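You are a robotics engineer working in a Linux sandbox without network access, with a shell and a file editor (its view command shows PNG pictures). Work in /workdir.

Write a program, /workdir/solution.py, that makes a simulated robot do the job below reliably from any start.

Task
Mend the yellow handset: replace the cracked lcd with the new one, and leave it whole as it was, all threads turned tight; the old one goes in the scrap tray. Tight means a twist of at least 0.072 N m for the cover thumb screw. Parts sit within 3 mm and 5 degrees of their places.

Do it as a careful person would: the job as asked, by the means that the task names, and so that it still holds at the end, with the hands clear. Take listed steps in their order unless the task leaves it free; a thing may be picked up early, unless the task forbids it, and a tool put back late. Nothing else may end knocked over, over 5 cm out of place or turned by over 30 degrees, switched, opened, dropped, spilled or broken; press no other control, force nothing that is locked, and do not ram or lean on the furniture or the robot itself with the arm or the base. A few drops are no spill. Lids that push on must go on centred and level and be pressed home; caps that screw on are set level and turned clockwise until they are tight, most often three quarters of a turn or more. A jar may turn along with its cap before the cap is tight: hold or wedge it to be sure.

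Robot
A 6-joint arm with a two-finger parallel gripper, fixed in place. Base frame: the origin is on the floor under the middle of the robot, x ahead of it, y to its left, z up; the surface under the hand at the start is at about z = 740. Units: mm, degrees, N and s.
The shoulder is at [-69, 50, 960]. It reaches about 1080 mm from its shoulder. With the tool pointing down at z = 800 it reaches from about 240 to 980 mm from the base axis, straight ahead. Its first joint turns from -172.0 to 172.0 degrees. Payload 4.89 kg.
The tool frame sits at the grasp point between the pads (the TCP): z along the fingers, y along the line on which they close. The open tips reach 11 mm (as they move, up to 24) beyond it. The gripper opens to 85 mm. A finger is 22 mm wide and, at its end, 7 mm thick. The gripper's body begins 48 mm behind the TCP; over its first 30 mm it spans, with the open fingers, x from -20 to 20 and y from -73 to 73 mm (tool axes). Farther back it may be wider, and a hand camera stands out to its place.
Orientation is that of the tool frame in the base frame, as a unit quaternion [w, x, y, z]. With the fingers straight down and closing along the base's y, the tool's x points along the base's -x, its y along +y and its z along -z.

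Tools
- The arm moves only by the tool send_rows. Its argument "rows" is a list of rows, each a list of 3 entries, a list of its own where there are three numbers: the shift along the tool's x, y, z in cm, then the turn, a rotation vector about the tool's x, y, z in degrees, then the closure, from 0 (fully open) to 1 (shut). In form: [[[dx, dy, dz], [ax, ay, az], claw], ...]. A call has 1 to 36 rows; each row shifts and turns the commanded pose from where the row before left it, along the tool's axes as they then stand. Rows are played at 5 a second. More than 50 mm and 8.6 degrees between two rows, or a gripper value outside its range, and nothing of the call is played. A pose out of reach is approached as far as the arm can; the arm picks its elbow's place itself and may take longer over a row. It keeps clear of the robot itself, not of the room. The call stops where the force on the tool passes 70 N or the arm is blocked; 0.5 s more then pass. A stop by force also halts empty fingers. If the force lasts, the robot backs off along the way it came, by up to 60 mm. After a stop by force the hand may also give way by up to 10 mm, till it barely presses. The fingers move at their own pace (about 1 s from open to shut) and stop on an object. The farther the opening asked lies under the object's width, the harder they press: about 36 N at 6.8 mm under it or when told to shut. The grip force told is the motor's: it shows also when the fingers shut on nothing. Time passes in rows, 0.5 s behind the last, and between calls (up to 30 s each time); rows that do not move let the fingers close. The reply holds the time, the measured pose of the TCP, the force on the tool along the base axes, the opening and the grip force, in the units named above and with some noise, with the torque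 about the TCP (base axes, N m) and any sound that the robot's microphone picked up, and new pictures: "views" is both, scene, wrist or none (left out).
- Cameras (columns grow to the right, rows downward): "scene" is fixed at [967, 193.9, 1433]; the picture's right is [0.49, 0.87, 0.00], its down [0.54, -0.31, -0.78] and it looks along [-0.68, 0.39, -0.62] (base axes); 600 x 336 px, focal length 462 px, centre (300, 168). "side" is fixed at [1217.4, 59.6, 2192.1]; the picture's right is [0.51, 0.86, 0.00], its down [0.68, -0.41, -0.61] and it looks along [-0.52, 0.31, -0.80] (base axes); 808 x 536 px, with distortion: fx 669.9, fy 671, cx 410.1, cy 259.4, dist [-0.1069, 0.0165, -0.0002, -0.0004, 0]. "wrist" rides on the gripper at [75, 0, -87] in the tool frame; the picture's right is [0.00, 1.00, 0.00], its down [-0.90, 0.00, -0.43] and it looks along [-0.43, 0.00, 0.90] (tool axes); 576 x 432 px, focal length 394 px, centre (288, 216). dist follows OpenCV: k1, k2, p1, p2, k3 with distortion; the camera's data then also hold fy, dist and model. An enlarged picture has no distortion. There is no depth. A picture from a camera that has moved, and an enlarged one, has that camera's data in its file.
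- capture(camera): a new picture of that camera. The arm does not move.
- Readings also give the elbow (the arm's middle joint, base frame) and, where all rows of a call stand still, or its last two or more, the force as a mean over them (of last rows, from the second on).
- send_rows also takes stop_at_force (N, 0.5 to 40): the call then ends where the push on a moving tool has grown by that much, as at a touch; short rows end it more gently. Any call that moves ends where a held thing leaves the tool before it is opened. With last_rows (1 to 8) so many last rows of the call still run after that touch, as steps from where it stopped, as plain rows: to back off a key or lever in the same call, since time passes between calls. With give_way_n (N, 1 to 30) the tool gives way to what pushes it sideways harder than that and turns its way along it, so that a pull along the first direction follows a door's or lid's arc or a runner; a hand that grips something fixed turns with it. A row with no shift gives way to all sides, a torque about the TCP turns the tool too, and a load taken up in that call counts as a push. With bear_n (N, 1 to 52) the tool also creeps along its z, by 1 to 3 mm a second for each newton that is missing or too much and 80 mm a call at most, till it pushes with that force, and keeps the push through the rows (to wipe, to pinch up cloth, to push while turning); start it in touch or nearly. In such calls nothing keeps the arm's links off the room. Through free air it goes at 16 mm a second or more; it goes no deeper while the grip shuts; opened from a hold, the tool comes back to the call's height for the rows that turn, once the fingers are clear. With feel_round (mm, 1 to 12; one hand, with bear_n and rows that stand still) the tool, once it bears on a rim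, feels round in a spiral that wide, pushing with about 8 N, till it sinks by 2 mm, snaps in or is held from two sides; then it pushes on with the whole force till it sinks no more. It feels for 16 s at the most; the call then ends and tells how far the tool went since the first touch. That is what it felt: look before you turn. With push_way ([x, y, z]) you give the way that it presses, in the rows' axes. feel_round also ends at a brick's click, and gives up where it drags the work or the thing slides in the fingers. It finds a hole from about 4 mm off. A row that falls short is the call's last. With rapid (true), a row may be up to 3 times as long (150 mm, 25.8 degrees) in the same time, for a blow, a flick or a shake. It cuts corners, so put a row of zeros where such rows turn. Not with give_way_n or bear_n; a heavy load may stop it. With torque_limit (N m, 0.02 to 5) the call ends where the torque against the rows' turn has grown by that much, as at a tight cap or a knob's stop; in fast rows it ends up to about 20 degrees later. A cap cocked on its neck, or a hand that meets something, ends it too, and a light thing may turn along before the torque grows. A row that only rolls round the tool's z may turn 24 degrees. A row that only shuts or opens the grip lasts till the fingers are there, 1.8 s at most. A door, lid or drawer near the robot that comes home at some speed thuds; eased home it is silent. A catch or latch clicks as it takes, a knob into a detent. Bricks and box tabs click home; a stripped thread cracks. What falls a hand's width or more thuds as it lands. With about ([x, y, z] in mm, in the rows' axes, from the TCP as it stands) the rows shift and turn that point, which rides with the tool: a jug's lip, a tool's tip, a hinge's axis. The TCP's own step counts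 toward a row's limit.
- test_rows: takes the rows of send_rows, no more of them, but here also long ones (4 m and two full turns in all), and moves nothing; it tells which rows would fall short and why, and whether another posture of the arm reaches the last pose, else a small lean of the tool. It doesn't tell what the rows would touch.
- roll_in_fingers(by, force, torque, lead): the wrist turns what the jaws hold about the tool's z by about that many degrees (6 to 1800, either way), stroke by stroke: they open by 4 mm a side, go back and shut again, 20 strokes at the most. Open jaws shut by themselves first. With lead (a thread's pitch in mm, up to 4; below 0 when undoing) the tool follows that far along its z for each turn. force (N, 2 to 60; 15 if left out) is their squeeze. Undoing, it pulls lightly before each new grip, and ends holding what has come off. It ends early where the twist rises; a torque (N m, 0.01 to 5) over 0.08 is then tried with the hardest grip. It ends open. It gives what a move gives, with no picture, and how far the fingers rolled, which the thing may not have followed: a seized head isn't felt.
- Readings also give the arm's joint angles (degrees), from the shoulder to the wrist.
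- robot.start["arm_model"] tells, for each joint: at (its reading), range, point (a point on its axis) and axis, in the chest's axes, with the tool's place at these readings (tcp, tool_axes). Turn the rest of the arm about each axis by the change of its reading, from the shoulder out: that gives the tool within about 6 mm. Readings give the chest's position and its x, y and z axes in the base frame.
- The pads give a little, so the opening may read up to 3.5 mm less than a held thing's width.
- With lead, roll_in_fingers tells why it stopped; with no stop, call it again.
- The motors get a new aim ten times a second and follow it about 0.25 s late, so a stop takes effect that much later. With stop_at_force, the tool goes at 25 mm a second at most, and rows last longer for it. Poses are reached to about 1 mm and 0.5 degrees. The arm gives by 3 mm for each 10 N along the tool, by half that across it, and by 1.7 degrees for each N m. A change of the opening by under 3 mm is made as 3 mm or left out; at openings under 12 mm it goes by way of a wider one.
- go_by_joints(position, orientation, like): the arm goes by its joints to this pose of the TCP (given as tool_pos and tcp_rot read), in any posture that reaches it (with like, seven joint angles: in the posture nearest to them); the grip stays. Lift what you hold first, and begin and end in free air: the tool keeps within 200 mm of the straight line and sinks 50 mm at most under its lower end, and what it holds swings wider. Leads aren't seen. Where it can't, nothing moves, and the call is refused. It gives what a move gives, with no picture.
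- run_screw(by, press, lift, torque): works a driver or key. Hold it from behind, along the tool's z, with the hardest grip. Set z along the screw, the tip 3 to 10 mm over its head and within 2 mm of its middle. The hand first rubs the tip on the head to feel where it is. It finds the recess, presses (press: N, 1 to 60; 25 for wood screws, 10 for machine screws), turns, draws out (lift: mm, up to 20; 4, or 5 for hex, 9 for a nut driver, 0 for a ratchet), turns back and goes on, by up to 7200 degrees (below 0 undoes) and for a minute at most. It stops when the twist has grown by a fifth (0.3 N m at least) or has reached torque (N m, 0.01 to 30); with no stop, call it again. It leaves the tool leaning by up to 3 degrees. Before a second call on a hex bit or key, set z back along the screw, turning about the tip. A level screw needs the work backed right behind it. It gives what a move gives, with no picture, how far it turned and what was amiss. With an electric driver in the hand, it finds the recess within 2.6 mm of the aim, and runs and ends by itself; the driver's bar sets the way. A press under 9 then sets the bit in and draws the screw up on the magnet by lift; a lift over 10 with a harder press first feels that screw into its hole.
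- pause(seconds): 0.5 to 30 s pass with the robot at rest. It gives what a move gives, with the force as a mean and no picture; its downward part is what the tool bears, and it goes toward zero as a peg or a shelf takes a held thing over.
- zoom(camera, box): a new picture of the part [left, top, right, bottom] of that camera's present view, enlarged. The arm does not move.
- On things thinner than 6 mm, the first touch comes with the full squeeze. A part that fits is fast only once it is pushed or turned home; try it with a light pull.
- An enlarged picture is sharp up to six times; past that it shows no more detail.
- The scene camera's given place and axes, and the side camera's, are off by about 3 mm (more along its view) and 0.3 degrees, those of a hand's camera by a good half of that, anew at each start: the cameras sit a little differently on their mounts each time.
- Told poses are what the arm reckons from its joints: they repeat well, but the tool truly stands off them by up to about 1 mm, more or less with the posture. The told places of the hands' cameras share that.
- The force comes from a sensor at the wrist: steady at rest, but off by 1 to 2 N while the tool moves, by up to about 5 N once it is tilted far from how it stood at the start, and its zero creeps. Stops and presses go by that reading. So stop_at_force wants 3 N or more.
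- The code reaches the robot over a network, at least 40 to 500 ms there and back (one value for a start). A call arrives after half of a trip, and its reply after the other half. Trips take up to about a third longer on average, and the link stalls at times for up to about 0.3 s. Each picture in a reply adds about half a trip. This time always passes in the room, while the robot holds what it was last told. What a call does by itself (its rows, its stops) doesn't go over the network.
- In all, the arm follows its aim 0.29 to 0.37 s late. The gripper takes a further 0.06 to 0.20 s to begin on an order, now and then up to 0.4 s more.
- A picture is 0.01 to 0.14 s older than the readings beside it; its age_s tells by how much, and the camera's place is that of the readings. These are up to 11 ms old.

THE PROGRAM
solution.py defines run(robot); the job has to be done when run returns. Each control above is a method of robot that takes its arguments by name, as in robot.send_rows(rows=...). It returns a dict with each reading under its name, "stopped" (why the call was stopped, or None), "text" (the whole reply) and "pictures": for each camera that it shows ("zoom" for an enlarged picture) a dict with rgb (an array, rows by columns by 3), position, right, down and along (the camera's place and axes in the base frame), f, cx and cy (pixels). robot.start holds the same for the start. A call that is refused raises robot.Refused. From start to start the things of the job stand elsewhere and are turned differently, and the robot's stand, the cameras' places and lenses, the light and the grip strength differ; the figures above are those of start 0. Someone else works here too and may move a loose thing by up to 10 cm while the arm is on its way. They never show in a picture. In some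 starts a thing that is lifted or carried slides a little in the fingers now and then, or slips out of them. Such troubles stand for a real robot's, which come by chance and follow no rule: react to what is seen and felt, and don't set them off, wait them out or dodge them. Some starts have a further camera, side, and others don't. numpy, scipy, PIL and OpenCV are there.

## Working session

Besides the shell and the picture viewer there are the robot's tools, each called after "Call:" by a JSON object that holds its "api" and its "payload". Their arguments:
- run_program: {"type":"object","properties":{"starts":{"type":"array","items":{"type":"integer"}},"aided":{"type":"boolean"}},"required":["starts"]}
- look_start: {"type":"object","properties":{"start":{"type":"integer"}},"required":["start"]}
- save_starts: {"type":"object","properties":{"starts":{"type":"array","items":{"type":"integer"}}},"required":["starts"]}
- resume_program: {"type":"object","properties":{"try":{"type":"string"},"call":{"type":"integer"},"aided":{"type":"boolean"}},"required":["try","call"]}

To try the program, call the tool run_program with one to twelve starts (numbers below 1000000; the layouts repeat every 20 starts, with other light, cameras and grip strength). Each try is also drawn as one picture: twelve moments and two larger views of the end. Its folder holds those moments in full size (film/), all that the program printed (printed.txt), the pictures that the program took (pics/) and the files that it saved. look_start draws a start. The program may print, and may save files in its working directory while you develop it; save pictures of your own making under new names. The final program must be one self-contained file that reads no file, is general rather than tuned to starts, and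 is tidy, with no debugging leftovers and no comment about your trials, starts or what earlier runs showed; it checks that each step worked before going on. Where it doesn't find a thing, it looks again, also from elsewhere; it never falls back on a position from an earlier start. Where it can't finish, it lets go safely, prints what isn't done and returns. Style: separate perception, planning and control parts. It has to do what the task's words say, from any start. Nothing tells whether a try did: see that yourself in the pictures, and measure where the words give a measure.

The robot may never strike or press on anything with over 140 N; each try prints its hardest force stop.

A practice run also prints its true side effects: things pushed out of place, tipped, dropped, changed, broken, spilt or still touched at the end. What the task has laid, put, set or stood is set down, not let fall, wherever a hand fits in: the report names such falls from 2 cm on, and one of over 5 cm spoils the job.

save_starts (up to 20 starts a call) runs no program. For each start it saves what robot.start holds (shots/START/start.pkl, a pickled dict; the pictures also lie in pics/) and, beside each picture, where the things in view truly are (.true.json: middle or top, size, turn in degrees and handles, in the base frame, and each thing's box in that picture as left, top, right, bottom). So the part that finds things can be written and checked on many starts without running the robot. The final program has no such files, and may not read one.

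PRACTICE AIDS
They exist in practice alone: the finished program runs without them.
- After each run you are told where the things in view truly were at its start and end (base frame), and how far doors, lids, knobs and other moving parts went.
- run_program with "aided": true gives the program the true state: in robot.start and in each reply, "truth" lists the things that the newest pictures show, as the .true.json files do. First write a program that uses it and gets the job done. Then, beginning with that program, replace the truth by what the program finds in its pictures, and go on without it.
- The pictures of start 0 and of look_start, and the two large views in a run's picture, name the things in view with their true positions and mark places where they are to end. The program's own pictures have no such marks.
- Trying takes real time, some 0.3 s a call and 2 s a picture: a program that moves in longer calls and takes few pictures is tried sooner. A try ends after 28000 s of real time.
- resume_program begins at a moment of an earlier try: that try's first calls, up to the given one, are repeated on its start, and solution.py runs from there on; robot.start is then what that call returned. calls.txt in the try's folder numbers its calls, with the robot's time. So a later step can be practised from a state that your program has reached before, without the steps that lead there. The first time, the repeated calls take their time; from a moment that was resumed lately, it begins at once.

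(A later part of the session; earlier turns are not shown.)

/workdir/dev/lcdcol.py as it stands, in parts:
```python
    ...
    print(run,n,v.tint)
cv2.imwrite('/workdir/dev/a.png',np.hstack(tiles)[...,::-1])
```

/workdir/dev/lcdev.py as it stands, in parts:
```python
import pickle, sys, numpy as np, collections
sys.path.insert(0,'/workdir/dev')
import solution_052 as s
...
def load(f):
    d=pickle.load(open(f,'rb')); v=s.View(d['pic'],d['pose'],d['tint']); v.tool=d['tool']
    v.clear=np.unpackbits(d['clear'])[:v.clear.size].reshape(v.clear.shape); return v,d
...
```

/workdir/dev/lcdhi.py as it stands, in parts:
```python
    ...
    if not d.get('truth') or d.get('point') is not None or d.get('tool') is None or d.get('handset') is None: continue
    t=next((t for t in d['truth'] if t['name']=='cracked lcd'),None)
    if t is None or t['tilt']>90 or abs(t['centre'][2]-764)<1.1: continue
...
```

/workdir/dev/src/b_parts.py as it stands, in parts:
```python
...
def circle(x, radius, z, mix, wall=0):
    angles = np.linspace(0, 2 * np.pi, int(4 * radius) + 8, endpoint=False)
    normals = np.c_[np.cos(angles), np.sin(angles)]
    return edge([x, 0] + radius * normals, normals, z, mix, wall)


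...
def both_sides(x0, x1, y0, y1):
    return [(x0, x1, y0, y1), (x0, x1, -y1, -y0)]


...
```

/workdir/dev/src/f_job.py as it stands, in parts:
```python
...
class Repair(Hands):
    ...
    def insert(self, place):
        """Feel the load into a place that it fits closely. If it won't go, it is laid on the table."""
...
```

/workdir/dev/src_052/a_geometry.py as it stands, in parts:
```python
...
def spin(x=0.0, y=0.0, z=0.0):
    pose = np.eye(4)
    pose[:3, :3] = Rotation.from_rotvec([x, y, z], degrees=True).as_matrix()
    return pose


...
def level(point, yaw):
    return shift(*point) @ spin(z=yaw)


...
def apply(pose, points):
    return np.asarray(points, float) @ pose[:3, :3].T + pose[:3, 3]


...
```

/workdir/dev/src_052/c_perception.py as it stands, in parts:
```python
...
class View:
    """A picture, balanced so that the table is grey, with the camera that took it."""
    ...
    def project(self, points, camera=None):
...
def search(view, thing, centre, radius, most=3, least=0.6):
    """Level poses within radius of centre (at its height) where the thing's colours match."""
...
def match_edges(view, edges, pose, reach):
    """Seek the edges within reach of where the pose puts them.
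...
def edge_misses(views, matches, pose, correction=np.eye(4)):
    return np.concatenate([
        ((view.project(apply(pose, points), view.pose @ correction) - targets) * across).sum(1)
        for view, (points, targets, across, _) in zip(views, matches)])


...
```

```bash
cd /workdir && export OMP_NUM_THREADS=1 OPENBLAS_NUM_THREADS=1 && python - <<'P'
import sys; sys.path.insert(0,'/workdir/dev')
from lcdev import *
import cv2
G,T,D,O=s.GREY,s.TABLE,s.DARK,s.ORANGE
newp=[(O,[(14,21,-5,5)]),(G,s.both_sides(-20,20,11,17)),(G|D,s.both_sides(13,21,11,17)),(s.ANY&~s.GREEN,[(-8.7,-0.7,-4,4)]),(G|D,[(-21,-12,-17,17)])]
new=replace(s.OLD_LCD,patches=newp)
pal={0:(0,0,0),s.TABLE:(200,180,140),s.GREY:(130,130,150),s.DARK:(40,40,40),s.YELLOW:(255,255,0),s.ORANGE:(255,140,0),s.RED:(200,0,0),s.GREEN:(0,200,0),s.CYAN:(0,220,220),s.BLUE:(0,0,255),s.OTHER:(255,0,255)}
rows=[]
for n in ('037_start104/v057','040_start100/v153','042_start107/v127'):
    v,d=load(f'/workdir/runs/{n}.pkl'); t=next(t for t in d['truth'] if t['name']=='cracked lcd'); c=np.array(t['centre'])
    im=np.array(d['pic']['rgb']).copy(); cl=np.zeros_like(im)
    for k,col in pal.items(): cl[v.colours==k]=col
    for i,p in enumerate(s.search(v,new,np.array([*c[:2],d['handset'][2,3]]),300)):
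        q=v.project(s.apply(p,[(0,0,5)]))[0].astype(int); cv2.circle(im,tuple(map(int,q)),14,(0,255,0),1); cv2.putText(im,str(i),tuple(map(int,q)),0,.5,(0,255,0))
    q=v.project(c[None])[0].astype(int); cv2.circle(im,tuple(map(int,q)),30,(0,255,255),1)
    rows.append(cv2.resize(np.vstack([im,cl]),None,fx=.8,fy=.8))
cv2.imwrite('/workdir/dev/a.png',np.hstack(rows)[...,::-1])
P
```

```text
(no output)
```

View /workdir/dev/a.png

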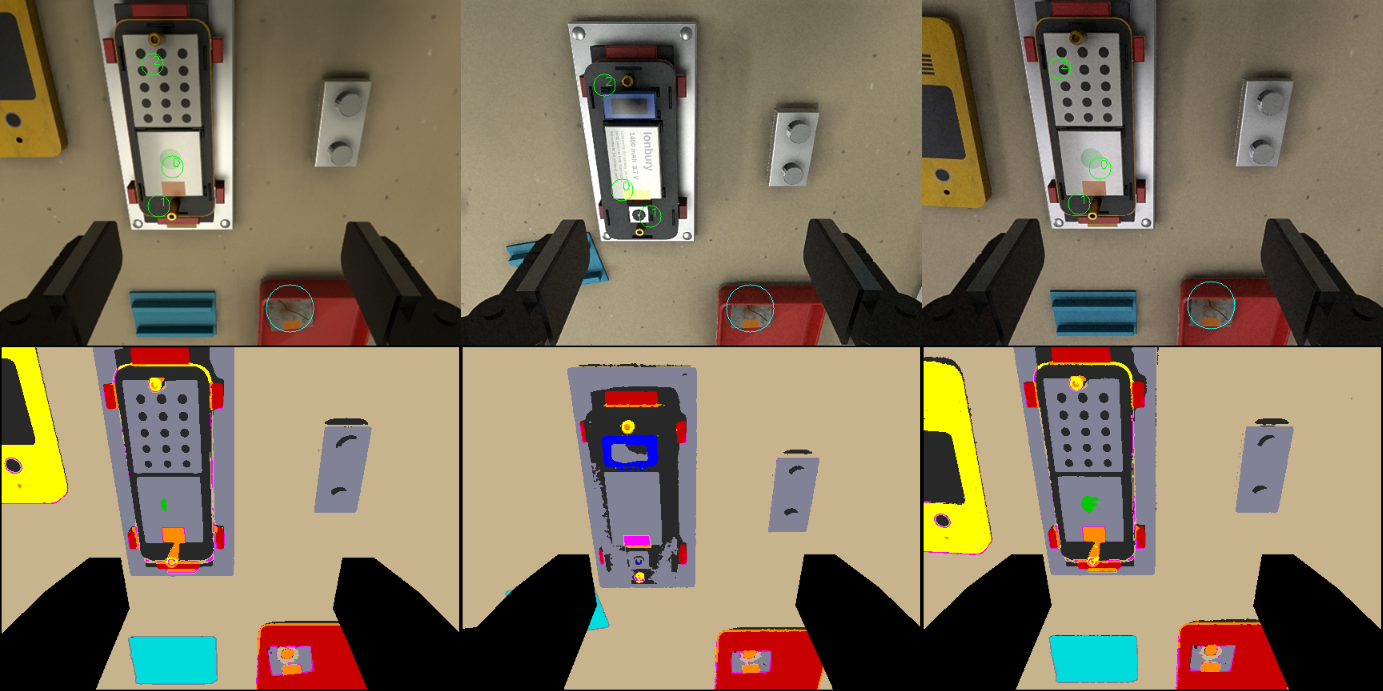

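Call:
{"api": "run_program", "payload": {"starts": [104,108,111,112,113,114,115,116,117,118,119,120], "aided": true}}

```text
start 104: the program ran to its end; ended at 633 s after 244 calls; force stops 0; side effects: none; picture: runs/054_start104/film.png
truly, at the start (base frame, mm): new lcd middle [419.0, 397.0, 742.0], turned -50.0 degrees; handset chassis middle [340.0, 505.0, 768.0], turned 0.0 degrees; handset back cover middle [340.0, 505.0, 778.0], turned 0.0 degrees; handset front cover middle [340.0, 505.0, 770.0], turned 0.0 degrees; cover thumb screw middle [284.0, 505.0, 784.0], turned 0.0 degrees; cover thumb screw middle [393.0, 505.0, 784.0], turned 0.0 degrees; scrap top [540.0, 620.0, 744.0], turned 0.0 degrees; screw stand middle [340.0, 620.0, 746.0], turned 0.0 degrees; parts rest middle [140.0, 595.0, 746.0], turned 0.0 degrees; parts rest middle [530.0, 490.0, 746.0], turned 0.0 degrees; scrap tray middle [540.0, 620.0, 752.0], turned 0.0 degrees; leaflet middle [356.0, 862.0, 873.0], turned -1.0 degrees
truly, at the end (base frame, mm): new lcd middle [419.0, 397.0, 742.0], turned -50.0 degrees; handset main board middle [176.0, 382.0, 742.0], turned 0.0 degrees; handset chassis middle [533.0, 312.0, 747.0], turned 0.0 degrees; handset battery middle [531.0, 312.0, 755.0], turned 0.0 degrees; handset back cover middle [340.0, 301.0, 745.0], turned 0.0 degrees; handset front cover middle [340.0, 505.0, 770.0], turned 0.0 degrees; loudspeaker middle [491.0, 312.0, 756.0], turned 0.0 degrees; handset camera middle [571.0, 312.0, 756.0], turned 0.0 degrees; cover thumb screw middle [323.0, 620.0, 753.0], turned 128.0 degrees; cover thumb screw middle [357.0, 620.0, 753.0], turned 134.0 degrees; cracked lcd middle [540.0, 621.0,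 746.0], turned 1.0 degrees; scrap top [540.0, 620.0, 744.0], turned 0.0 degrees; scrap tray middle [540.0, 620.0, 752.0], turned 0.0 degrees; parts rest middle [530.0, 490.0, 746.0], turned 0.0 degrees; screw stand middle [340.0, 620.0, 746.0], turned 0.0 degrees; leaflet middle [356.0, 862.0, 873.0], turned -1.0 degrees
[609] test over

start 108: the program ran to its end; ended at 851 s after 340 calls; force stops 0; side effects: none; picture: runs/054_start108/film.png
truly, at the start (base frame, mm): new lcd middle [217.0, 520.0, 742.0], turned 20.0 degrees; handset chassis middle [340.0, 505.0, 768.0], turned 0.0 degrees; handset back cover middle [340.0, 505.0, 778.0], turned 0.0 degrees; handset front cover middle [340.0, 505.0, 770.0], turned 0.0 degrees; cover thumb screw middle [284.0, 505.0, 784.0], turned 0.0 degrees; cover thumb screw middle [393.0, 505.0, 784.0], turned 0.0 degrees; scrap top [540.0, 620.0, 744.0], turned 0.0 degrees; parts rest middle [530.0, 490.0, 746.0], turned 0.0 degrees
truly, at the end (base frame, mm): new lcd middle [232.0, 405.0, 742.0], turned 0.0 degrees; handset main board middle [124.0, 381.0, 742.0], turned 0.0 degrees; handset chassis middle [345.0, 397.0, 747.0], turned 0.0 degrees; handset battery middle [343.0, 397.0, 755.0], turned 0.0 degrees; handset back cover middle [352.0, 253.0, 745.0], turned 0.0 degrees; handset front cover middle [340.0, 505.0, 770.0], turned 0.0 degrees; loudspeaker middle [303.0, 397.0, 756.0], turned 0.0 degrees; handset camera middle [383.0, 397.0, 756.0], turned 0.0 degrees; cover thumb screw middle [324.0, 620.0, 753.0], turned 128.0 degrees; cover thumb screw middle [357.0, 620.0, 753.0], turned 133.0 degrees; cracked lcd middle [540.0, 619.0, 746.0], turned 0.0 degrees; scrap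 top [540.0, 620.0, 744.0], turned 0.0 degrees; scrap tray middle [540.0, 620.0, 752.0], turned 0.0 degrees; leaflet middle [414.0, 820.0, 873.0], turned -5.0 degrees; parts rest middle [530.0, 490.0, 746.0], turned 0.0 degrees; screw stand middle [340.0, 620.0, 746.0], turned 0.0 degrees
[843] test over

start 111: the program ran to its end; ended at 685 s after 284 calls; force stops 0; side effects: none; picture: runs/054_start111/film.png
truly, at the start (base frame, mm): new lcd middle [708.0, 477.0, 752.0], turned 166.0 degrees; handset chassis middle [490.0, 505.0, 768.0], turned 0.0 degrees; handset back cover middle [490.0, 505.0, 778.0], turned 0.0 degrees; handset front cover middle [490.0, 505.0, 770.0], turned 0.0 degrees; cover thumb screw middle [434.0, 505.0, 784.0], turned 0.0 degrees; cover thumb screw middle [543.0, 505.0, 784.0], turned 0.0 degrees; scrap top [690.0, 620.0, 744.0], turned 0.0 degrees; parts rest middle [290.0, 595.0, 746.0], turned 0.0 degrees
truly, at the end (base frame, mm): new lcd middle [708.0, 477.0, 752.0], turned 166.0 degrees; handset main board middle [326.0, 378.0, 742.0], turned -1.0 degrees; handset chassis middle [341.0, 270.0, 747.0], turned 0.0 degrees; handset battery middle [340.0, 270.0, 755.0], turned 0.0 degrees; handset back cover middle [490.0, 397.0, 745.0], turned 0.0 degrees; handset front cover middle [490.0, 505.0, 770.0], turned 0.0 degrees; loudspeaker middle [300.0, 270.0, 756.0], turned 0.0 degrees; handset camera middle [380.0, 270.0, 756.0], turned 0.0 degrees; cover thumb screw middle [473.0, 621.0, 753.0], turned 99.0 degrees; cover thumb screw middle [507.0, 621.0, 753.0], turned 133.0 degrees; cracked lcd middle [691.0, 619.0, 746.0], turned 0.0 degrees; scrap top [690.0, 620.0, 744.0], turned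 0.0 degrees; scrap tray middle [690.0, 620.0, 752.0], turned 0.0 degrees; screw stand middle [490.0, 620.0, 746.0], turned 0.0 degrees; leaflet middle [510.0, 851.0, 873.0], turned 0.0 degrees; parts rest middle [690.0, 437.0, 746.0], turned -21.0 degrees
[658] test over

start 112: the program ran to its end; ended at 803 s after 310 calls; force stops 0; side effects: none; picture: runs/054_start112/film.png
truly, at the start (base frame, mm): new lcd middle [460.0, 430.0, 742.0], turned -37.0 degrees; handset chassis middle [440.0, 555.0, 768.0], turned 0.0 degrees; handset back cover middle [440.0, 555.0, 778.0], turned 0.0 degrees; handset front cover middle [440.0, 555.0, 770.0], turned 0.0 degrees; cover thumb screw middle [384.0, 555.0, 784.0], turned 0.0 degrees; cover thumb screw middle [493.0, 555.0, 784.0], turned 0.0 degrees; scrap top [640.0, 670.0, 744.0], turned 0.0 degrees; parts rest middle [240.0, 645.0, 746.0], turned 0.0 degrees; screw stand middle [440.0, 670.0, 746.0], turned 0.0 degrees
truly, at the end (base frame, mm): new lcd middle [460.0, 430.0, 742.0], turned -37.0 degrees; handset main board middle [276.0, 431.0, 742.0], turned 0.0 degrees; handset chassis middle [276.0, 323.0, 747.0], turned 0.0 degrees; handset battery middle [275.0, 323.0, 755.0], turned 0.0 degrees; handset back cover middle [441.0, 335.0, 745.0], turned 0.0 degrees; handset front cover middle [440.0, 555.0, 770.0], turned 0.0 degrees; loudspeaker middle [235.0, 323.0, 756.0], turned 0.0 degrees; handset camera middle [315.0, 323.0, 756.0], turned 0.0 degrees; cover thumb screw middle [424.0, 671.0, 753.0], turned 98.0 degrees; cover thumb screw middle [457.0, 670.0, 753.0], turned 135.0 degrees; cracked lcd middle [619.0, 600.0, 742.0], turned 0.0 degrees; scrap top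 [640.0, 670.0, 744.0], turned 0.0 degrees; parts rest middle [240.0, 645.0, 746.0], turned 0.0 degrees; screw stand middle [440.0, 670.0, 746.0], turned 0.0 degrees
[770] Not done, from scrapping the old LCD on: there is no room for the fingers at the upturned LCD.

start 113: the program ran to its end; ended at 548 s after 229 calls; force stops 0; side effects: none; picture: runs/054_start113/film.png
truly, at the start (base frame, mm): new lcd middle [456.0, 446.0, 748.0], turned 59.0 degrees; handset chassis middle [440.0, 505.0, 768.0], turned 0.0 degrees; handset back cover middle [440.0, 505.0, 778.0], turned 0.0 degrees; handset front cover middle [440.0, 505.0, 770.0], turned 0.0 degrees; cover thumb screw middle [384.0, 505.0, 784.0], turned 0.0 degrees; cover thumb screw middle [493.0, 505.0, 784.0], turned 0.0 degrees; scrap top [640.0, 620.0, 744.0], turned 0.0 degrees
truly, at the end (base frame, mm): new lcd middle [456.0, 374.0, 742.0], turned 0.0 degrees; handset chassis middle [601.0, 385.0, 747.0], turned 0.0 degrees; handset battery middle [599.0, 385.0, 755.0], turned 0.0 degrees; handset back cover middle [441.0, 285.0, 745.0], turned 0.0 degrees; handset front cover middle [440.0, 505.0, 770.0], turned 0.0 degrees; loudspeaker middle [560.0, 385.0, 756.0], turned 0.0 degrees; handset camera middle [639.0, 385.0, 756.0], turned 0.0 degrees; cover thumb screw middle [423.0, 620.0, 753.0], turned 128.0 degrees; cover thumb screw middle [457.0, 619.0, 753.0], turned 133.0 degrees; cracked lcd middle [624.0, 540.0, 750.0], turned 15.0 degrees; scrap top [640.0, 620.0, 744.0], turned 0.0 degrees; parts rest middle [630.0, 490.0, 746.0], turned 0.0 degrees; scrap tray middle [640.0, 620.0, 752.0], turned 0.0 degrees; screw stand middle [440.0, 620.0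, 746.0], turned 0.0 degrees; open phone body middle [925.0, 482.0, 755.0], turned 0.0 degrees; replacement screen middle [925.0, 578.0, 753.0], turned 0.0 degrees
[514] Not done, from scrapping the old LCD on: there is no room for the fingers at the upturned LCD.

start 114: the program ran to its end; ended at 899 s after 306 calls; force stops 0; side effects: none; picture: runs/054_start114/film.png
truly, at the start (base frame, mm): new lcd middle [557.0, 522.0, 742.0], turned 18.0 degrees; handset chassis middle [440.0, 605.0, 768.0], turned 0.0 degrees; handset back cover middle [440.0, 605.0, 778.0], turned 0.0 degrees; handset front cover middle [440.0, 605.0, 770.0], turned 0.0 degrees; cover thumb screw middle [384.0, 605.0, 784.0], turned 0.0 degrees; cover thumb screw middle [493.0, 605.0, 784.0], turned 0.0 degrees; scrap top [640.0, 720.0, 744.0], turned 0.0 degrees
truly, at the end (base frame, mm): new lcd middle [557.0, 522.0, 742.0], turned 18.0 degrees; handset main board middle [276.0, 476.0, 742.0], turned 0.0 degrees; handset chassis middle [277.0, 369.0, 747.0], turned 0.0 degrees; handset battery middle [275.0, 368.0, 755.0], turned 0.0 degrees; handset back cover middle [440.0, 496.0, 745.0], turned 0.0 degrees; handset front cover middle [440.0, 605.0, 770.0], turned 0.0 degrees; loudspeaker middle [235.0, 368.0, 756.0], turned 0.0 degrees; handset camera middle [315.0, 369.0, 756.0], turned 0.0 degrees; cover thumb screw middle [425.0, 720.0, 753.0], turned 96.0 degrees; cover thumb screw middle [458.0, 720.0, 753.0], turned 131.0 degrees; cracked lcd middle [609.0, 739.0, 746.0], turned 88.0 degrees; scrap top [640.0, 720.0, 744.0], turned 0.0 degrees; scrap tray middle [640.0, 720.0, 752.0], turned 0.0 degrees; screw stand middle [440.0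, 720.0, 746.0], turned 0.0 degrees; parts rest middle [630.0, 590.0, 746.0], turned 0.0 degrees; leaflet middle [434.0, 956.0, 873.0], turned 0.0 degrees
[889] test over

start 115: the program ran to its end; ended at 825 s after 337 calls; force stops 0; side effects: none; picture: runs/054_start115/film.png
truly, at the start (base frame, mm): new lcd middle [465.0, 679.0, 742.0], turned 80.0 degrees; handset chassis middle [555.0, 610.0, 768.0], turned -90.0 degrees; handset back cover middle [555.0, 610.0, 778.0], turned -90.0 degrees; handset front cover middle [555.0, 610.0, 770.0], turned -90.0 degrees; cover thumb screw middle [555.0, 666.0, 784.0], turned -90.0 degrees; cover thumb screw middle [555.0, 557.0, 784.0], turned -90.0 degrees; scrap top [670.0, 410.0, 744.0], turned -90.0 degrees; parts rest middle [540.0, 420.0, 746.0], turned -90.0 degrees; open phone body middle [532.0, 125.0, 755.0], turned -90.0 degrees
truly, at the end (base frame, mm): new lcd middle [465.0, 679.0, 742.0], turned 80.0 degrees; handset main board middle [439.0, 446.0, 742.0], turned -90.0 degrees; handset chassis middle [331.0, 445.0, 747.0], turned -90.0 degrees; handset battery middle [331.0, 446.0, 755.0], turned -90.0 degrees; handset back cover middle [375.0, 609.0, 745.0], turned -90.0 degrees; handset front cover middle [555.0, 610.0, 770.0], turned -90.0 degrees; loudspeaker middle [331.0, 486.0, 756.0], turned -90.0 degrees; handset camera middle [331.0, 406.0, 756.0], turned -90.0 degrees; cover thumb screw middle [670.0, 627.0, 753.0], turned 28.0 degrees; cover thumb screw middle [670.0, 593.0, 753.0], turned 3.0 degrees; cracked lcd middle [655.0, 383.0, 746.0], turned -90.0 degrees; scrap top [670.0, 410.0, 744.0], turned -90.0 degrees; scrap tray middle [670.0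, 410.0, 752.0], turned -90.0 degrees; parts rest middle [540.0, 420.0, 746.0], turned -90.0 degrees; screw stand middle [670.0, 610.0, 746.0], turned -90.0 degrees; leaflet middle [906.0, 608.0, 873.0], turned -89.0 degrees
[817] test over

start 116: the program ran to its end; ended at 933 s after 377 calls; force stops 0; side effects: none; picture: runs/054_start116/film.png
truly, at the start (base frame, mm): new lcd middle [645.0, 479.0, 749.0], turned 6.0 degrees; handset chassis middle [390.0, 555.0, 768.0], turned 0.0 degrees; handset back cover middle [390.0, 555.0, 778.0], turned 0.0 degrees; handset front cover middle [390.0, 555.0, 770.0], turned 0.0 degrees; cover thumb screw middle [334.0, 555.0, 784.0], turned 0.0 degrees; cover thumb screw middle [443.0, 555.0, 784.0], turned 0.0 degrees; scrap top [590.0, 670.0, 744.0], turned 0.0 degrees; parts rest middle [190.0, 645.0, 746.0], turned 0.0 degrees
truly, at the end (base frame, mm): new lcd middle [645.0, 479.0, 749.0], turned 6.0 degrees; handset main board middle [227.0, 430.0, 742.0], turned 0.0 degrees; handset chassis middle [256.0, 322.0, 747.0], turned 0.0 degrees; handset battery middle [254.0, 322.0, 755.0], turned 0.0 degrees; handset back cover middle [391.0, 447.0, 745.0], turned 0.0 degrees; handset front cover middle [390.0, 555.0, 770.0], turned 0.0 degrees; loudspeaker middle [215.0, 322.0, 756.0], turned 0.0 degrees; handset camera middle [294.0, 322.0, 756.0], turned 0.0 degrees; cover thumb screw middle [373.0, 670.0, 753.0], turned 127.0 degrees; cover thumb screw middle [407.0, 670.0, 753.0], turned 134.0 degrees; cracked lcd middle [591.0, 670.0, 746.0], turned 0.0 degrees; scrap top [590.0, 670.0, 744.0], turned 0.0 degrees; scrap tray middle [590.0, 670.0, 752.0], turned 0.0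 degrees; leaflet middle [480.0, 869.0, 873.0], turned 4.0 degrees; screw stand middle [390.0, 670.0, 746.0], turned 0.0 degrees; parts rest middle [604.0, 523.0, 746.0], turned -1.0 degrees
[925] test over

start 117: the program ran to its end; ended at 915 s after 333 calls; force stops 0; side effects: none; picture: runs/054_start117/film.png
truly, at the start (base frame, mm): new lcd middle [427.0, 673.0, 752.0], turned 41.0 degrees; handset chassis middle [390.0, 555.0, 768.0], turned 0.0 degrees; handset back cover middle [390.0, 555.0, 778.0], turned 0.0 degrees; handset front cover middle [390.0, 555.0, 770.0], turned 0.0 degrees; cover thumb screw middle [334.0, 555.0, 784.0], turned 0.0 degrees; cover thumb screw middle [443.0, 555.0, 784.0], turned 0.0 degrees; scrap top [590.0, 670.0, 744.0], turned 0.0 degrees; parts rest middle [190.0, 645.0, 746.0], turned 0.0 degrees
truly, at the end (base frame, mm): new lcd middle [686.0, 559.0, 742.0], turned 0.0 degrees; handset main board middle [227.0, 431.0, 742.0], turned 0.0 degrees; handset chassis middle [263.0, 322.0, 747.0], turned 0.0 degrees; handset battery middle [262.0, 322.0, 755.0], turned 0.0 degrees; handset back cover middle [391.0, 447.0, 745.0], turned 0.0 degrees; handset front cover middle [390.0, 555.0, 770.0], turned 0.0 degrees; loudspeaker middle [222.0, 322.0, 756.0], turned 0.0 degrees; handset camera middle [302.0, 322.0, 756.0], turned 0.0 degrees; cover thumb screw middle [407.0, 685.0, 753.0], turned 96.0 degrees; cover thumb screw middle [433.0, 705.0, 753.0], turned 99.0 degrees; cracked lcd middle [590.0, 670.0, 746.0], turned 0.0 degrees; scrap top [590.0, 670.0, 744.0], turned 0.0 degrees; leaflet middle [491.0, 863.0, 873.0], turned -1.0 degrees; scrap tray middle [590.0, 670.0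, 752.0], turned 0.0 degrees; screw stand middle [420.0, 695.0, 746.0], turned 37.0 degrees; parts rest middle [580.0, 540.0, 746.0], turned 0.0 degrees
[907] test over

start 118: the program ran to its end; ended at 927 s after 321 calls; force stops 0; side effects: none; picture: runs/054_start118/film.png
truly, at the start (base frame, mm): new lcd middle [655.0, 468.0, 742.0], turned 147.0 degrees; handset chassis middle [390.0, 505.0, 768.0], turned 0.0 degrees; handset back cover middle [390.0, 505.0, 778.0], turned 0.0 degrees; handset front cover middle [390.0, 505.0, 770.0], turned 0.0 degrees; cover thumb screw middle [334.0, 505.0, 784.0], turned 0.0 degrees; cover thumb screw middle [443.0, 505.0, 784.0], turned 0.0 degrees; scrap top [590.0, 620.0, 744.0], turned 0.0 degrees
truly, at the end (base frame, mm): new lcd middle [655.0, 468.0, 742.0], turned 147.0 degrees; handset main board middle [226.0, 386.0, 742.0], turned 0.0 degrees; handset chassis middle [337.0, 261.0, 747.0], turned 0.0 degrees; handset battery middle [336.0, 261.0, 755.0], turned 0.0 degrees; handset back cover middle [390.0, 397.0, 745.0], turned 0.0 degrees; handset front cover middle [390.0, 505.0, 770.0], turned 0.0 degrees; loudspeaker middle [296.0, 261.0, 756.0], turned 0.0 degrees; handset camera middle [376.0, 261.0, 756.0], turned 0.0 degrees; cover thumb screw middle [372.0, 621.0, 753.0], turned 127.0 degrees; cover thumb screw middle [407.0, 620.0, 753.0], turned 132.0 degrees; cracked lcd middle [590.0, 619.0, 746.0], turned 0.0 degrees; scrap top [590.0, 620.0, 744.0], turned 0.0 degrees; scrap tray middle [590.0, 620.0, 752.0], turned 0.0 degrees; leaflet middle [483.0, 831.0, 873.0], turned 5.0 degrees; parts rest middle [580.0, 490.0, 746.0], turned 0.0 degrees;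 screw stand middle [390.0, 620.0, 746.0], turned 0.0 degrees
[917] test over

start 119: the program ran to its end; ended at 858 s after 320 calls; force stops 0; side effects: none; picture: runs/054_start119/film.png
truly, at the start (base frame, mm): new lcd middle [719.0, 419.0, 742.0], turned 25.0 degrees; handset chassis middle [440.0, 505.0, 768.0], turned 0.0 degrees; handset back cover middle [440.0, 505.0, 778.0], turned 0.0 degrees; handset front cover middle [440.0, 505.0, 770.0], turned 0.0 degrees; cover thumb screw middle [384.0, 505.0, 784.0], turned 0.0 degrees; cover thumb screw middle [493.0, 505.0, 784.0], turned 0.0 degrees; scrap top [640.0, 620.0, 744.0], turned 0.0 degrees; parts rest middle [240.0, 595.0, 746.0], turned 0.0 degrees
truly, at the end (base frame, mm): new lcd middle [719.0, 419.0, 742.0], turned 25.0 degrees; handset main board middle [276.0, 381.0, 742.0], turned 0.0 degrees; handset chassis middle [329.0, 273.0, 747.0], turned 0.0 degrees; handset battery middle [327.0, 273.0, 755.0], turned 0.0 degrees; handset back cover middle [440.0, 397.0, 745.0], turned 0.0 degrees; handset front cover middle [440.0, 505.0, 770.0], turned 0.0 degrees; loudspeaker middle [287.0, 273.0, 756.0], turned 0.0 degrees; handset camera middle [367.0, 273.0, 756.0], turned 0.0 degrees; cover thumb screw middle [423.0, 620.0, 753.0], turned 128.0 degrees; cover thumb screw middle [457.0, 621.0, 753.0], turned 104.0 degrees; cracked lcd middle [640.0, 620.0, 746.0], turned 0.0 degrees; scrap top [640.0, 620.0, 744.0], turned 0.0 degrees; scrap tray middle [640.0, 620.0, 752.0], turned 0.0 degrees; parts rest middle [630.0, 490.0, 746.0], turned 0.0 degrees; screw stand middle [440.0, 620.0, 746.0], turned 0.0 degrees; leaflet middle [428.0, 861.0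, 873.0], turned 1.0 degrees
[848] test over

start 120: the program ran to its end; ended at 975 s after 342 calls; force stops 0; side effects: none; picture: runs/054_start120/film.png
truly, at the start (base frame, mm): new lcd middle [498.0, 438.0, 754.0], turned 159.0 degrees; handset chassis middle [390.0, 555.0, 768.0], turned 0.0 degrees; handset back cover middle [390.0, 555.0, 778.0], turned 0.0 degrees; handset front cover middle [390.0, 555.0, 770.0], turned 0.0 degrees; cover thumb screw middle [334.0, 555.0, 784.0], turned 0.0 degrees; cover thumb screw middle [443.0, 555.0, 784.0], turned 0.0 degrees; scrap top [590.0, 670.0, 744.0], turned 0.0 degrees; parts rest middle [508.0, 469.0, 746.0], turned 11.0 degrees; screw stand middle [390.0, 670.0, 746.0], turned 0.0 degrees
truly, at the end (base frame, mm): new lcd middle [498.0, 438.0, 754.0], turned 159.0 degrees; handset main board middle [226.0, 431.0, 742.0], turned 0.0 degrees; handset chassis middle [619.0, 358.0, 747.0], turned 0.0 degrees; handset battery middle [617.0, 358.0, 755.0], turned 0.0 degrees; handset back cover middle [398.0, 354.0, 745.0], turned 0.0 degrees; handset front cover middle [390.0, 555.0, 770.0], turned 0.0 degrees; loudspeaker middle [577.0, 358.0, 756.0], turned 0.0 degrees; cover thumb screw middle [374.0, 670.0, 753.0], turned 96.0 degrees; cover thumb screw middle [407.0, 670.0, 753.0], turned 101.0 degrees; cracked lcd middle [595.0, 671.0, 746.0], turned -3.0 degrees; scrap top [595.0, 671.0, 744.0], turned -1.0 degrees; scrap tray middle [595.0, 671.0, 752.0], turned -1.0 degrees; screw stand middle [390.0, 670.0, 746.0], turned 0.0 degrees; leaflet middle [390.0, 914.0, 873.0], turned 0.0 degrees; parts rest middle [508.0, 469.0, 746.0], turned 11.0 degrees;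 slim battery middle [875.0, 715.0, 754.0], turned 0.0 degrees
[966] test over
```

```bash
cd /workdir && python dev/rl.py 054 | cut -c1-420; for n in 112 113; do echo == $n; tac runs/054_start$n/log.txt | awk '{print} /INJECT/{exit}' | tac | grep -v "send_rows" | awk '/fit /{ if ($0 ~ /sup 0\.[6-9]|sup 1\./ || prev ~ /view/) print; prev=$0; next} {print; prev=$0}' | grep -v "fit scrap\|  view \|fit short" | uniq -f2 -w60 | cut -c1-170 | head -40; done
```

```text
104 
   INJ (8,-79,6 t23/20) P n (7,-78,7 t20/20) P (0,1,4 t1/0) =>  [ 0.  1. -6.] 0 [540.0, 620.0, 752.0] 0.0
108 
   INJ (83,-4,0 t0/0) P (-1,0,5 t0/0) =>  [ 0.  0. -6.] 0 [540.0, 620.0, 752.0] 0.0
   INJ (73,-15,13 t32/33) P (1,0,5 t1/0) =>  [ 1.  0. -6.] 0 [540.0, 620.0, 752.0] 0.0
   INJ (75,20,14 t25/28) P (0,-1,5 t1/0) =>  [ 0. -1. -6.] 0 [540.0, 620.0, 752.0] 0.0
111 
   INJ (-88,47,0 t0/0) P (-1,-1,4 t1/0) =>  [-1. -1. -6.] 0 [690.0, 620.0, 752.0] 0.0
   INJ (4,-48,25 t1/0) P (1,-1,4 t1/0) =>  [ 1. -1. -6.] 0 [690.0, 620.0, 752.0] 0.0
112 
   INJ (-164,-107,39 t2/0 UP) P n (-182,-121,19 t2/0 UP) SHtop S (-321,-340,9 t2/0 UP) SHbeh [Not done, from scrapping the old LCD on: there is no room for the fingers at the upturned ]
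113 
   INJ (7,-239,6 t3/18 UP) SHbeh [Not done, from scrapping the old LCD on: there is no room for the fingers at the upturned ]
114 
   INJ (-88,-61,0 t0/0) P (2,-8,0 t0/0) =>  [  0. -11.  -6.] 0 [640.0, 720.0, 752.0] 0.0
   INJ (-50,-32,25 t1/0) P (4,-16,5 t0/0) =>  [  5. -16.  -6.] 0 [640.0, 720.0, 752.0] 0.0
   INJ (-30,20,4 t2/0) =>  [-31.  19.  -6.] 0 [640.0, 720.0, 752.0] 0.0
115 
   INJ (-54,-14,25 t1/0) P (1,-0,5 t1/0) =>  [ 0. -1. -6.] 0 [670.0, 410.0, 752.0] -90.0
   INJ (-83,-26,0 t0/0) P (1,1,4 t0/0) =>  [-1.  1. -6.] 0 [670.0, 410.0, 752.0] -90.0
   INJ (2,24,5 t0/0) =>  [-24.   2.  -6.] 0 [670.0, 410.0, 752.0] -90.0
   INJ (-27,14,4 t1/0) =>  [-15. -27.  -6.] 0 [670.0, 410.0, 752.0] -90.0
116 
   INJ (-82,-14,0 t0/0) P (-1,1,5 t0/0) =>  [ 0.  1. -6.] 0 [590.0, 670.0, 752.0] 0.0
   INJ (-39,39,25 t1/0) P (1,-0,5 t1/0) =>  [ 1.  0. -6.] 0 [590.0, 670.0, 752.0] 0.0
   INJ (-90,24,0 t0/0) P (0,0,4 t1/0) =>  [ 1.  0. -6.] 0 [590.0, 670.0, 752.0] 0.0
   INJ (-34,-6,17 t23/23) P (0,0,4 t0/0) =>  [ 1.  0. -6.] 0 [590.0, 670.0, 752.0] 0.0
117 
   INJ (-63,-70,0 t0/0) P (0,0,4 t0/0) =>  [ 0.  0. -6.] 0 [590.0, 670.0, 752.0] 0.0
   INJ (-0,48,23 t2/0) P (-1,0,4 t0/0) =>  [-1.  0. -6.] 0 [590.0, 670.0, 752.0] 0.0
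   INJ (-72,-6,14 t32/33) P (0,0,5 t0/0) =>  [ 0.  0. -6.] 0 [590.0, 670.0, 752.0] 0.0
118 
   INJ (4,-77,18 t13/13) P (0,-1,4 t0/0) =>  [ 0. -1. -6.] 0 [590.0, 620.0, 752.0] 0.0
   INJ (81,28,0 t0/0) P (-0,0,4 t1/0) =>  [ 0.  0. -6.] 0 [590.0, 620.0, 752.0] 0.0
   INJ (-25,69,15 t28/28) P (0,-1,4 t0/0) =>  [ 0. -1. -6.] 0 [590.0, 620.0, 752.0] 0.0
119 
   INJ (-73,-65,0 t0/0) P (2,-0,0 t0/0) =>  [-1.  1. -6.] 0 [640.0, 620.0, 752.0] 0.0
   INJ (-5,29,16 t24/23) P (2,2,0 t0/0) =>  [ 0.  1. -6.] 0 [640.0, 620.0, 752.0] 0.0
   INJ (-51,41,24 t1/0) P (-0,0,4 t0/0) =>  [ 0.  0. -6.] 0 [640.0, 620.0, 752.0] 0.0
120 
   INJ (73,-19,13 t35/33) P (-1,0,4 t0/0) =>  [-1.  0. -6.] 0 [590.0, 670.0, 752.0] 0.0
   INJ (13,70,14 t27/27) P (0,-0,4 t0/0) =>  [ 0. -1. -6.] 0 [590.0, 670.0, 752.0] 0.0
   INJ (30,-4,17 t22/22) P h (29,-4,15 t22/21) P (-0,0,5 t1/0) =>  [ 0.  0. -6.] 0 [595.0, 671.0, 752.0] -1.0
== 112
[ 451.4 c196] === INJECT rim [-10. -56.]
[ 452.6 c197] === STATE c197 step 7
[ 452.6 c197] > make_safe
[ 452.6 c197] > let_go
[ 455.2 c199] > scrap_old_lcd
[ 455.2 c199] > locate scrap tray
[ 461.5 c203] < locate scrap tray [640.02 669.4  738.71] y-0.14 t-0.0,-0.0 truth [640.0, 670.0, 752.0] y0.0 t0
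[ 461.5 c203] > locate old LCD
[ 467.6 c207]       fit old LCD ['v040', 'v041'] [631.62 611.7  734.49] y-29.33 t-13.2,6.6 sup 0.09 seen 0.70
[ 473.4 c211]       fit old LCD ['v042', 'v043'] [618.54 598.9  740.44] y0.77 t1.0,2.0 sup 0.57 seen 0.59
[ 484.3 c215]       fit old LCD ['v044', 'v045'] [506.19 578.16 735.56] y177.83 t4.9,16.4 sup 0.26 seen 0.69
[ 495.8 c219]       fit old LCD ['v046', 'v047'] [619.05 599.39 739.17] y-0.82 t-1.2,-0.7 sup 0.58 seen 0.70
[ 495.8 c219]       fit old LCD ['v046', 'v047'] [618.66 599.06 740.29] y0.81 t1.4,1.5 sup 0.60 seen 0.70
[ 495.8 c219]       fit old LCD ['v046', 'v047'] [618.64 599.04 740.34] y0.83 t1.4,1.6 sup 0.60 seen 0.70
[ 507.2 c223]       fit upturned LCD ['v048', 'v049'] [636.08 610.42 727.59] y-25.56 t1.1,-2.7 sup 0.13 seen 0.63
[ 513.2 c227]       fit upturned LCD ['v050', 'v051'] [486.03 558.82 752.33] y87.89 t-10.9,9.3 sup 0.56 seen 0.75
[ 513.2 c227]       fit upturned LCD ['v050', 'v051'] [481.32 547.44 755.81] y179.87 t-0.3,0.4 sup 0.65 seen 0.63
[ 513.2 c227]       fit upturned LCD ['v050', 'v051'] [484.82 550.91 755.79] y90.01 t-0.7,-0.1 sup 0.67 seen 0.62
[ 513.2 c227]       fit upturned LCD ['v050', 'v051'] [482.06 558.11 767.46] y79.88 t18.2,12.4 sup 0.60 seen 0.62
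[ 513.2 c227]       fit upturned LCD ['v050', 'v051'] [479.65 549.91 760.05] y178.77 t1.9,-2.1 sup 0.60 seen 0.63
[ 513.2 c227]       fit upturned LCD ['v050', 'v051'] [481.32 547.44 755.81] y179.87 t-0.3,0.4 sup 0.65 seen 0.63
[ 513.2 c227]       fit upturned LCD ['v050', 'v051'] [479.64 549.91 760.05] y178.79 t1.9,-2.0 sup 0.60 seen 0.63
[ 513.2 c227]       fit upturned LCD ['v050', 'v051'] [484.82 550.91 755.79] y90.01 t-0.7,-0.1 sup 0.67 seen 0.62
[ 513.2 c227]       fit upturned LCD ['v050', 'v051'] [479.62 549.92 760.09] y178.81 t1.8,-2.0 sup 0.60 seen 0.63
[ 513.2 c227]       fit upturned LCD ['v050', 'v051'] [479.63 549.91 760.06] y178.80 t1.8,-2.0 sup 0.60 seen 0.63
[ 513.2 c227]       fit upturned LCD ['v050', 'v051'] [479.2  560.68 760.99] y179.71 t14.7,1.0 sup 0.62 seen 0.63
[ 513.2 c227]       fit upturned LCD ['v050', 'v051'] [482.06 558.11 767.46] y79.88 t18.2,12.4 sup 0.60 seen 0.62
[ 513.2 c227]       fit upturned LCD ['v050', 'v051'] [475.83 562.99 778.05] y89.88 t-0.5,1.7 sup 0.68 seen 0.62
[ 513.2 c227]       fit upturned LCD ['v050', 'v051'] [468.29 563.92 787.29] y179.97 t-2.6,0.3 sup 0.63 seen 0.63
[ 513.2 c227] < locate upturned LCD [475.83 562.99 778.05] y89.88 t-0.5,1.7 truth [619.0, 600.0, 742.0] y0.0 t0
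[ 513.2 c227] > plan_grip upturned LCD [475.83 562.99 778.05] y89.88 t-0.5,1.7 -0.11873274588117587 False
[ 513.2 c227] < plan_grip Grip([ 0.    0.   22.41] y-90.00 t0.0,-0.0 w47 o58) 
[ 513.2 c227] > pick upturned LCD Grip([ 0.    0.   22.41] y-90.00 t0.0,-0.0 w47 o58)
[ 542.3 c228] > confirm upturned LCD
[ 543.2 c229]       fit upturned LCD ['v052'] [476.35 562.18 778.08] y92.78 t-0.4,1.7 sup 0.24 seen 0.73
[ 543.2 c229] ## While scrap: the upturned LCD is no longer where it was.
[ 543.2 c229] === STATE c229 step 7
[ 543.2 c229] > make_safe
[ 543.2 c229] > let_go
[ 545.9 c231] > scrap_old_lcd
== 113
[ 476.9 c207] === INJECT rim [-16. -81.]
[ 478.0 c208] === STATE c208 step 7
[ 478.0 c208] > make_safe
[ 478.0 c208] > let_go
[ 480.4 c210] > scrap_old_lcd
[ 480.4 c210] > locate scrap tray
[ 486.0 c214] < locate scrap tray [640.3  620.07 740.01] y0.24 t-0.0,0.0 truth [640.0, 620.0, 752.0] y0.0 t0
[ 486.0 c214] > locate old LCD
[ 491.7 c218]       fit old LCD ['v043', 'v044'] [624.78 540.07 747.5 ] y16.18 t-17.1,4.1 sup 0.58 seen 0.70
[ 491.7 c218]       fit old LCD ['v043', 'v044'] [624.77 540.07 747.53] y16.22 t-17.2,4.3 sup 0.60 seen 0.70
[ 508.1 c222]       fit upturned LCD ['v045', 'v046'] [629.61 534.62 739.84] y29.12 t4.3,-10.8 sup 0.21 seen 0.75
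[ 513.8 c226]       fit upturned LCD ['v047', 'v048'] [648.99 390.15 743.83] y90.02 t-3.6,0.7 sup 0.53 seen 0.62
[ 513.8 c226]       fit upturned LCD ['v047', 'v048'] [648.35 380.69 746.22] y89.78 t2.6,0.7 sup 0.67 seen 0.56
[ 513.8 c226]       fit upturned LCD ['v047', 'v048'] [644.85 377.18 746.34] y179.84 t0.7,-2.3 sup 0.65 seen 0.57
[ 513.8 c226]       fit upturned LCD ['v047', 'v048'] [644.87 377.18 746.31] y179.82 t0.8,-2.3 sup 0.65 seen 0.57
[ 513.8 c226]       fit upturned LCD ['v047', 'v048'] [642.49 388.16 771.87] y84.94 t43.2,4.2 sup 0.62 seen 0.50
[ 513.8 c226]       fit upturned LCD ['v047', 'v048'] [644.84 377.18 746.34] y179.82 t0.7,-2.3 sup 0.65 seen 0.57
[ 513.8 c226]       fit upturned LCD ['v047', 'v048'] [606.17 391.26 800.67] y-179.65 t0.1,-0.5 sup 0.65 seen 0.53
[ 513.8 c226]       fit upturned LCD ['v047', 'v048'] [648.35 380.69 746.22] y89.78 t2.6,0.7 sup 0.67 seen 0.56
[ 513.8 c226]       fit upturned LCD ['v047', 'v048'] [644.85 377.18 746.34] y179.84 t0.7,-2.3 sup 0.65 seen 0.57
[ 513.8 c226]       fit upturned LCD ['v047', 'v048'] [644.87 377.18 746.3 ] y179.86 t0.7,-2.3 sup 0.65 seen 0.57
[ 513.8 c226]       fit upturned LCD ['v047', 'v048'] [648.35 380.69 746.22] y89.77 t2.6,0.7 sup 0.67 seen 0.56
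[ 513.8 c226]       fit upturned LCD ['v047', 'v048'] [644.87 377.18 746.3 ] y179.86 t0.7,-2.3 sup 0.65 seen 0.57
[ 513.8 c226]       fit upturned LCD ['v047', 'v048'] [648.35 380.69 746.2 ] y89.76 t2.6,0.8 sup 0.67 seen 0.56
[ 513.8 c226]       fit upturned LCD ['v047', 'v048'] [642.49 388.16 771.87] y84.94 t43.2,4.2 sup 0.62 seen 0.50
[ 513.8 c226]       fit upturned LCD ['v047', 'v048'] [644.84 377.18 746.34] y179.82 t0.7,-2.3 sup 0.65 seen 0.57
[ 513.8 c226]       fit upturned LCD ['v047', 'v048'] [648.34 380.69 746.22] y89.77 t2.6,0.7 sup 0.67 seen 0.56
[ 513.8 c226]       fit upturned LCD ['v047', 'v048'] [648.35 380.69 746.21] y89.77 t2.6,0.7 sup 0.67 seen 0.56
[ 513.8 c226]       fit upturned LCD ['v047', 'v048'] [648.34 380.69 746.22] y89.80 t2.6,0.7 sup 0.67 seen 0.56
[ 513.8 c226]       fit upturned LCD ['v047', 'v048'] [606.23 391.25 800.65] y-179.68 t0.1,-0.7 sup 0.64 seen 0.53
[ 513.8 c226]       fit upturned LCD ['v047', 'v048'] [648.33 380.7  746.23] y89.79 t2.6,0.7 sup 0.67 seen 0.56
[ 513.8 c226]       fit upturned LCD ['v047', 'v048'] [606.17 391.26 800.67] y-179.65 t0.1,-0.5 sup 0.65 seen 0.53
[ 513.8 c226]       fit upturned LCD ['v047', 'v048'] [606.18 391.25 800.67] y-179.66 t0.1,-0.5 sup 0.65 seen 0.53
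[ 513.8 c226]       fit upturned LCD ['v047', 'v048'] [606.19 391.25 800.66] y-179.66 t0.1,-0.6 sup 0.65 seen 0.53
[ 513.8 c226] < locate upturned LCD [648.35 380.69 746.22] y89.78 t2.6,0.7 truth [624.0, 540.0, 750.0] y15.0 t18
[ 513.8 c226] > plan_grip upturned LCD [648.35 380.69 746.22] y89.78 t2.6,0.7 0.2621028620841881 False
[ 513.8 c226] > shove upturned LCD
[ 513.8 c226] > plan_shove upturned LCD 0.2621028620841881
[ 513.8 c226] < plan_shove None
[ 513.8 c226] ## Not done, from scrapping the old LCD on: there is no room for the fingers at the upturned LCD.
```

```bash
cd /workdir && export OMP_NUM_THREADS=1 OPENBLAS_NUM_THREADS=1 && cat dev/src/[a-z]_*.py > dev/cur.py && cat > dev/showfit.py <<'P'
import sys, pickle, numpy as np, cv2
sys.path.insert(0,'/workdir/dev')
import cur as s
def load(f):
    d=pickle.load(open(f,'rb')); v=s.View(d['pic'],d['pose'],d['tint']); v.tool=d['tool']
    v.clear=np.unpackbits(d['clear'])[:v.clear.size].reshape(v.clear.shape); return v,d
def tile(f,thing,pose,half=90,k=2):
    v,d=load(f); c=v.project(s.apply(pose,[(0,0,5)]))[0].astype(int)
    im=cv2.resize(np.array(d['pic']['rgb']),None,fx=k,fy=k,interpolation=cv2.INTER_CUBIC)
    m=s.match_edges(v,thing.edges,pose,0.8); miss=np.abs(s.edge_misses([v],[m],pose)); px=np.linalg.norm(m[2],axis=1)
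    for p in v.project(s.apply(pose,thing.edges.points)): cv2.circle(im,tuple(((p+.5)*k).astype(int).tolist()),1,(255,0,255),-1)
    for p,ok in zip(v.project(s.apply(pose,m[0])),miss<np.maximum(.5,.8*px)): cv2.circle(im,tuple(((p+.5)*k).astype(int).tolist()),1,(0,255,0) if ok else (255,255,0),-1)
    im=cv2.copyMakeBorder(im,*[half*k]*4,0)
    return im[c[1]*k:(c[1]+2*half)*k,c[0]*k:(c[0]+2*half)*k]
P
python - <<'P'
import sys; sys.path.insert(0,'/workdir/dev')
from showfit import *
def P(x,y,z,yaw,a,b): return s.level((x,y,z),yaw)@s.spin(a,b)
R='/workdir/runs/054_start'
a=[tile(R+f'112/{n}.pkl',s.OLD_LCD,P(618.66,599.06,740.29,.81,1.4,1.5)) for n in('v046','v047')]+[tile(R+f'113/{n}.pkl',s.OLD_LCD,P(624.77,540.07,747.53,16.22,-17.2,4.3)) for n in('v043','v044')]
b=[tile(R+f'112/{n}.pkl',s.LCD_GLASS,P(475.83,562.99,778.05,89.88,-.5,1.7)) for n in('v050','v051')]+[tile(R+f'113/{n}.pkl',s.LCD_GLASS,P(648.35,380.69,746.22,89.78,2.6,.7)) for n in('v047','v048')]
cv2.imwrite('/workdir/dev/a.png',np.vstack([np.hstack(a),np.hstack(b)])[...,::-1])
P
```

```text
(no output)
```

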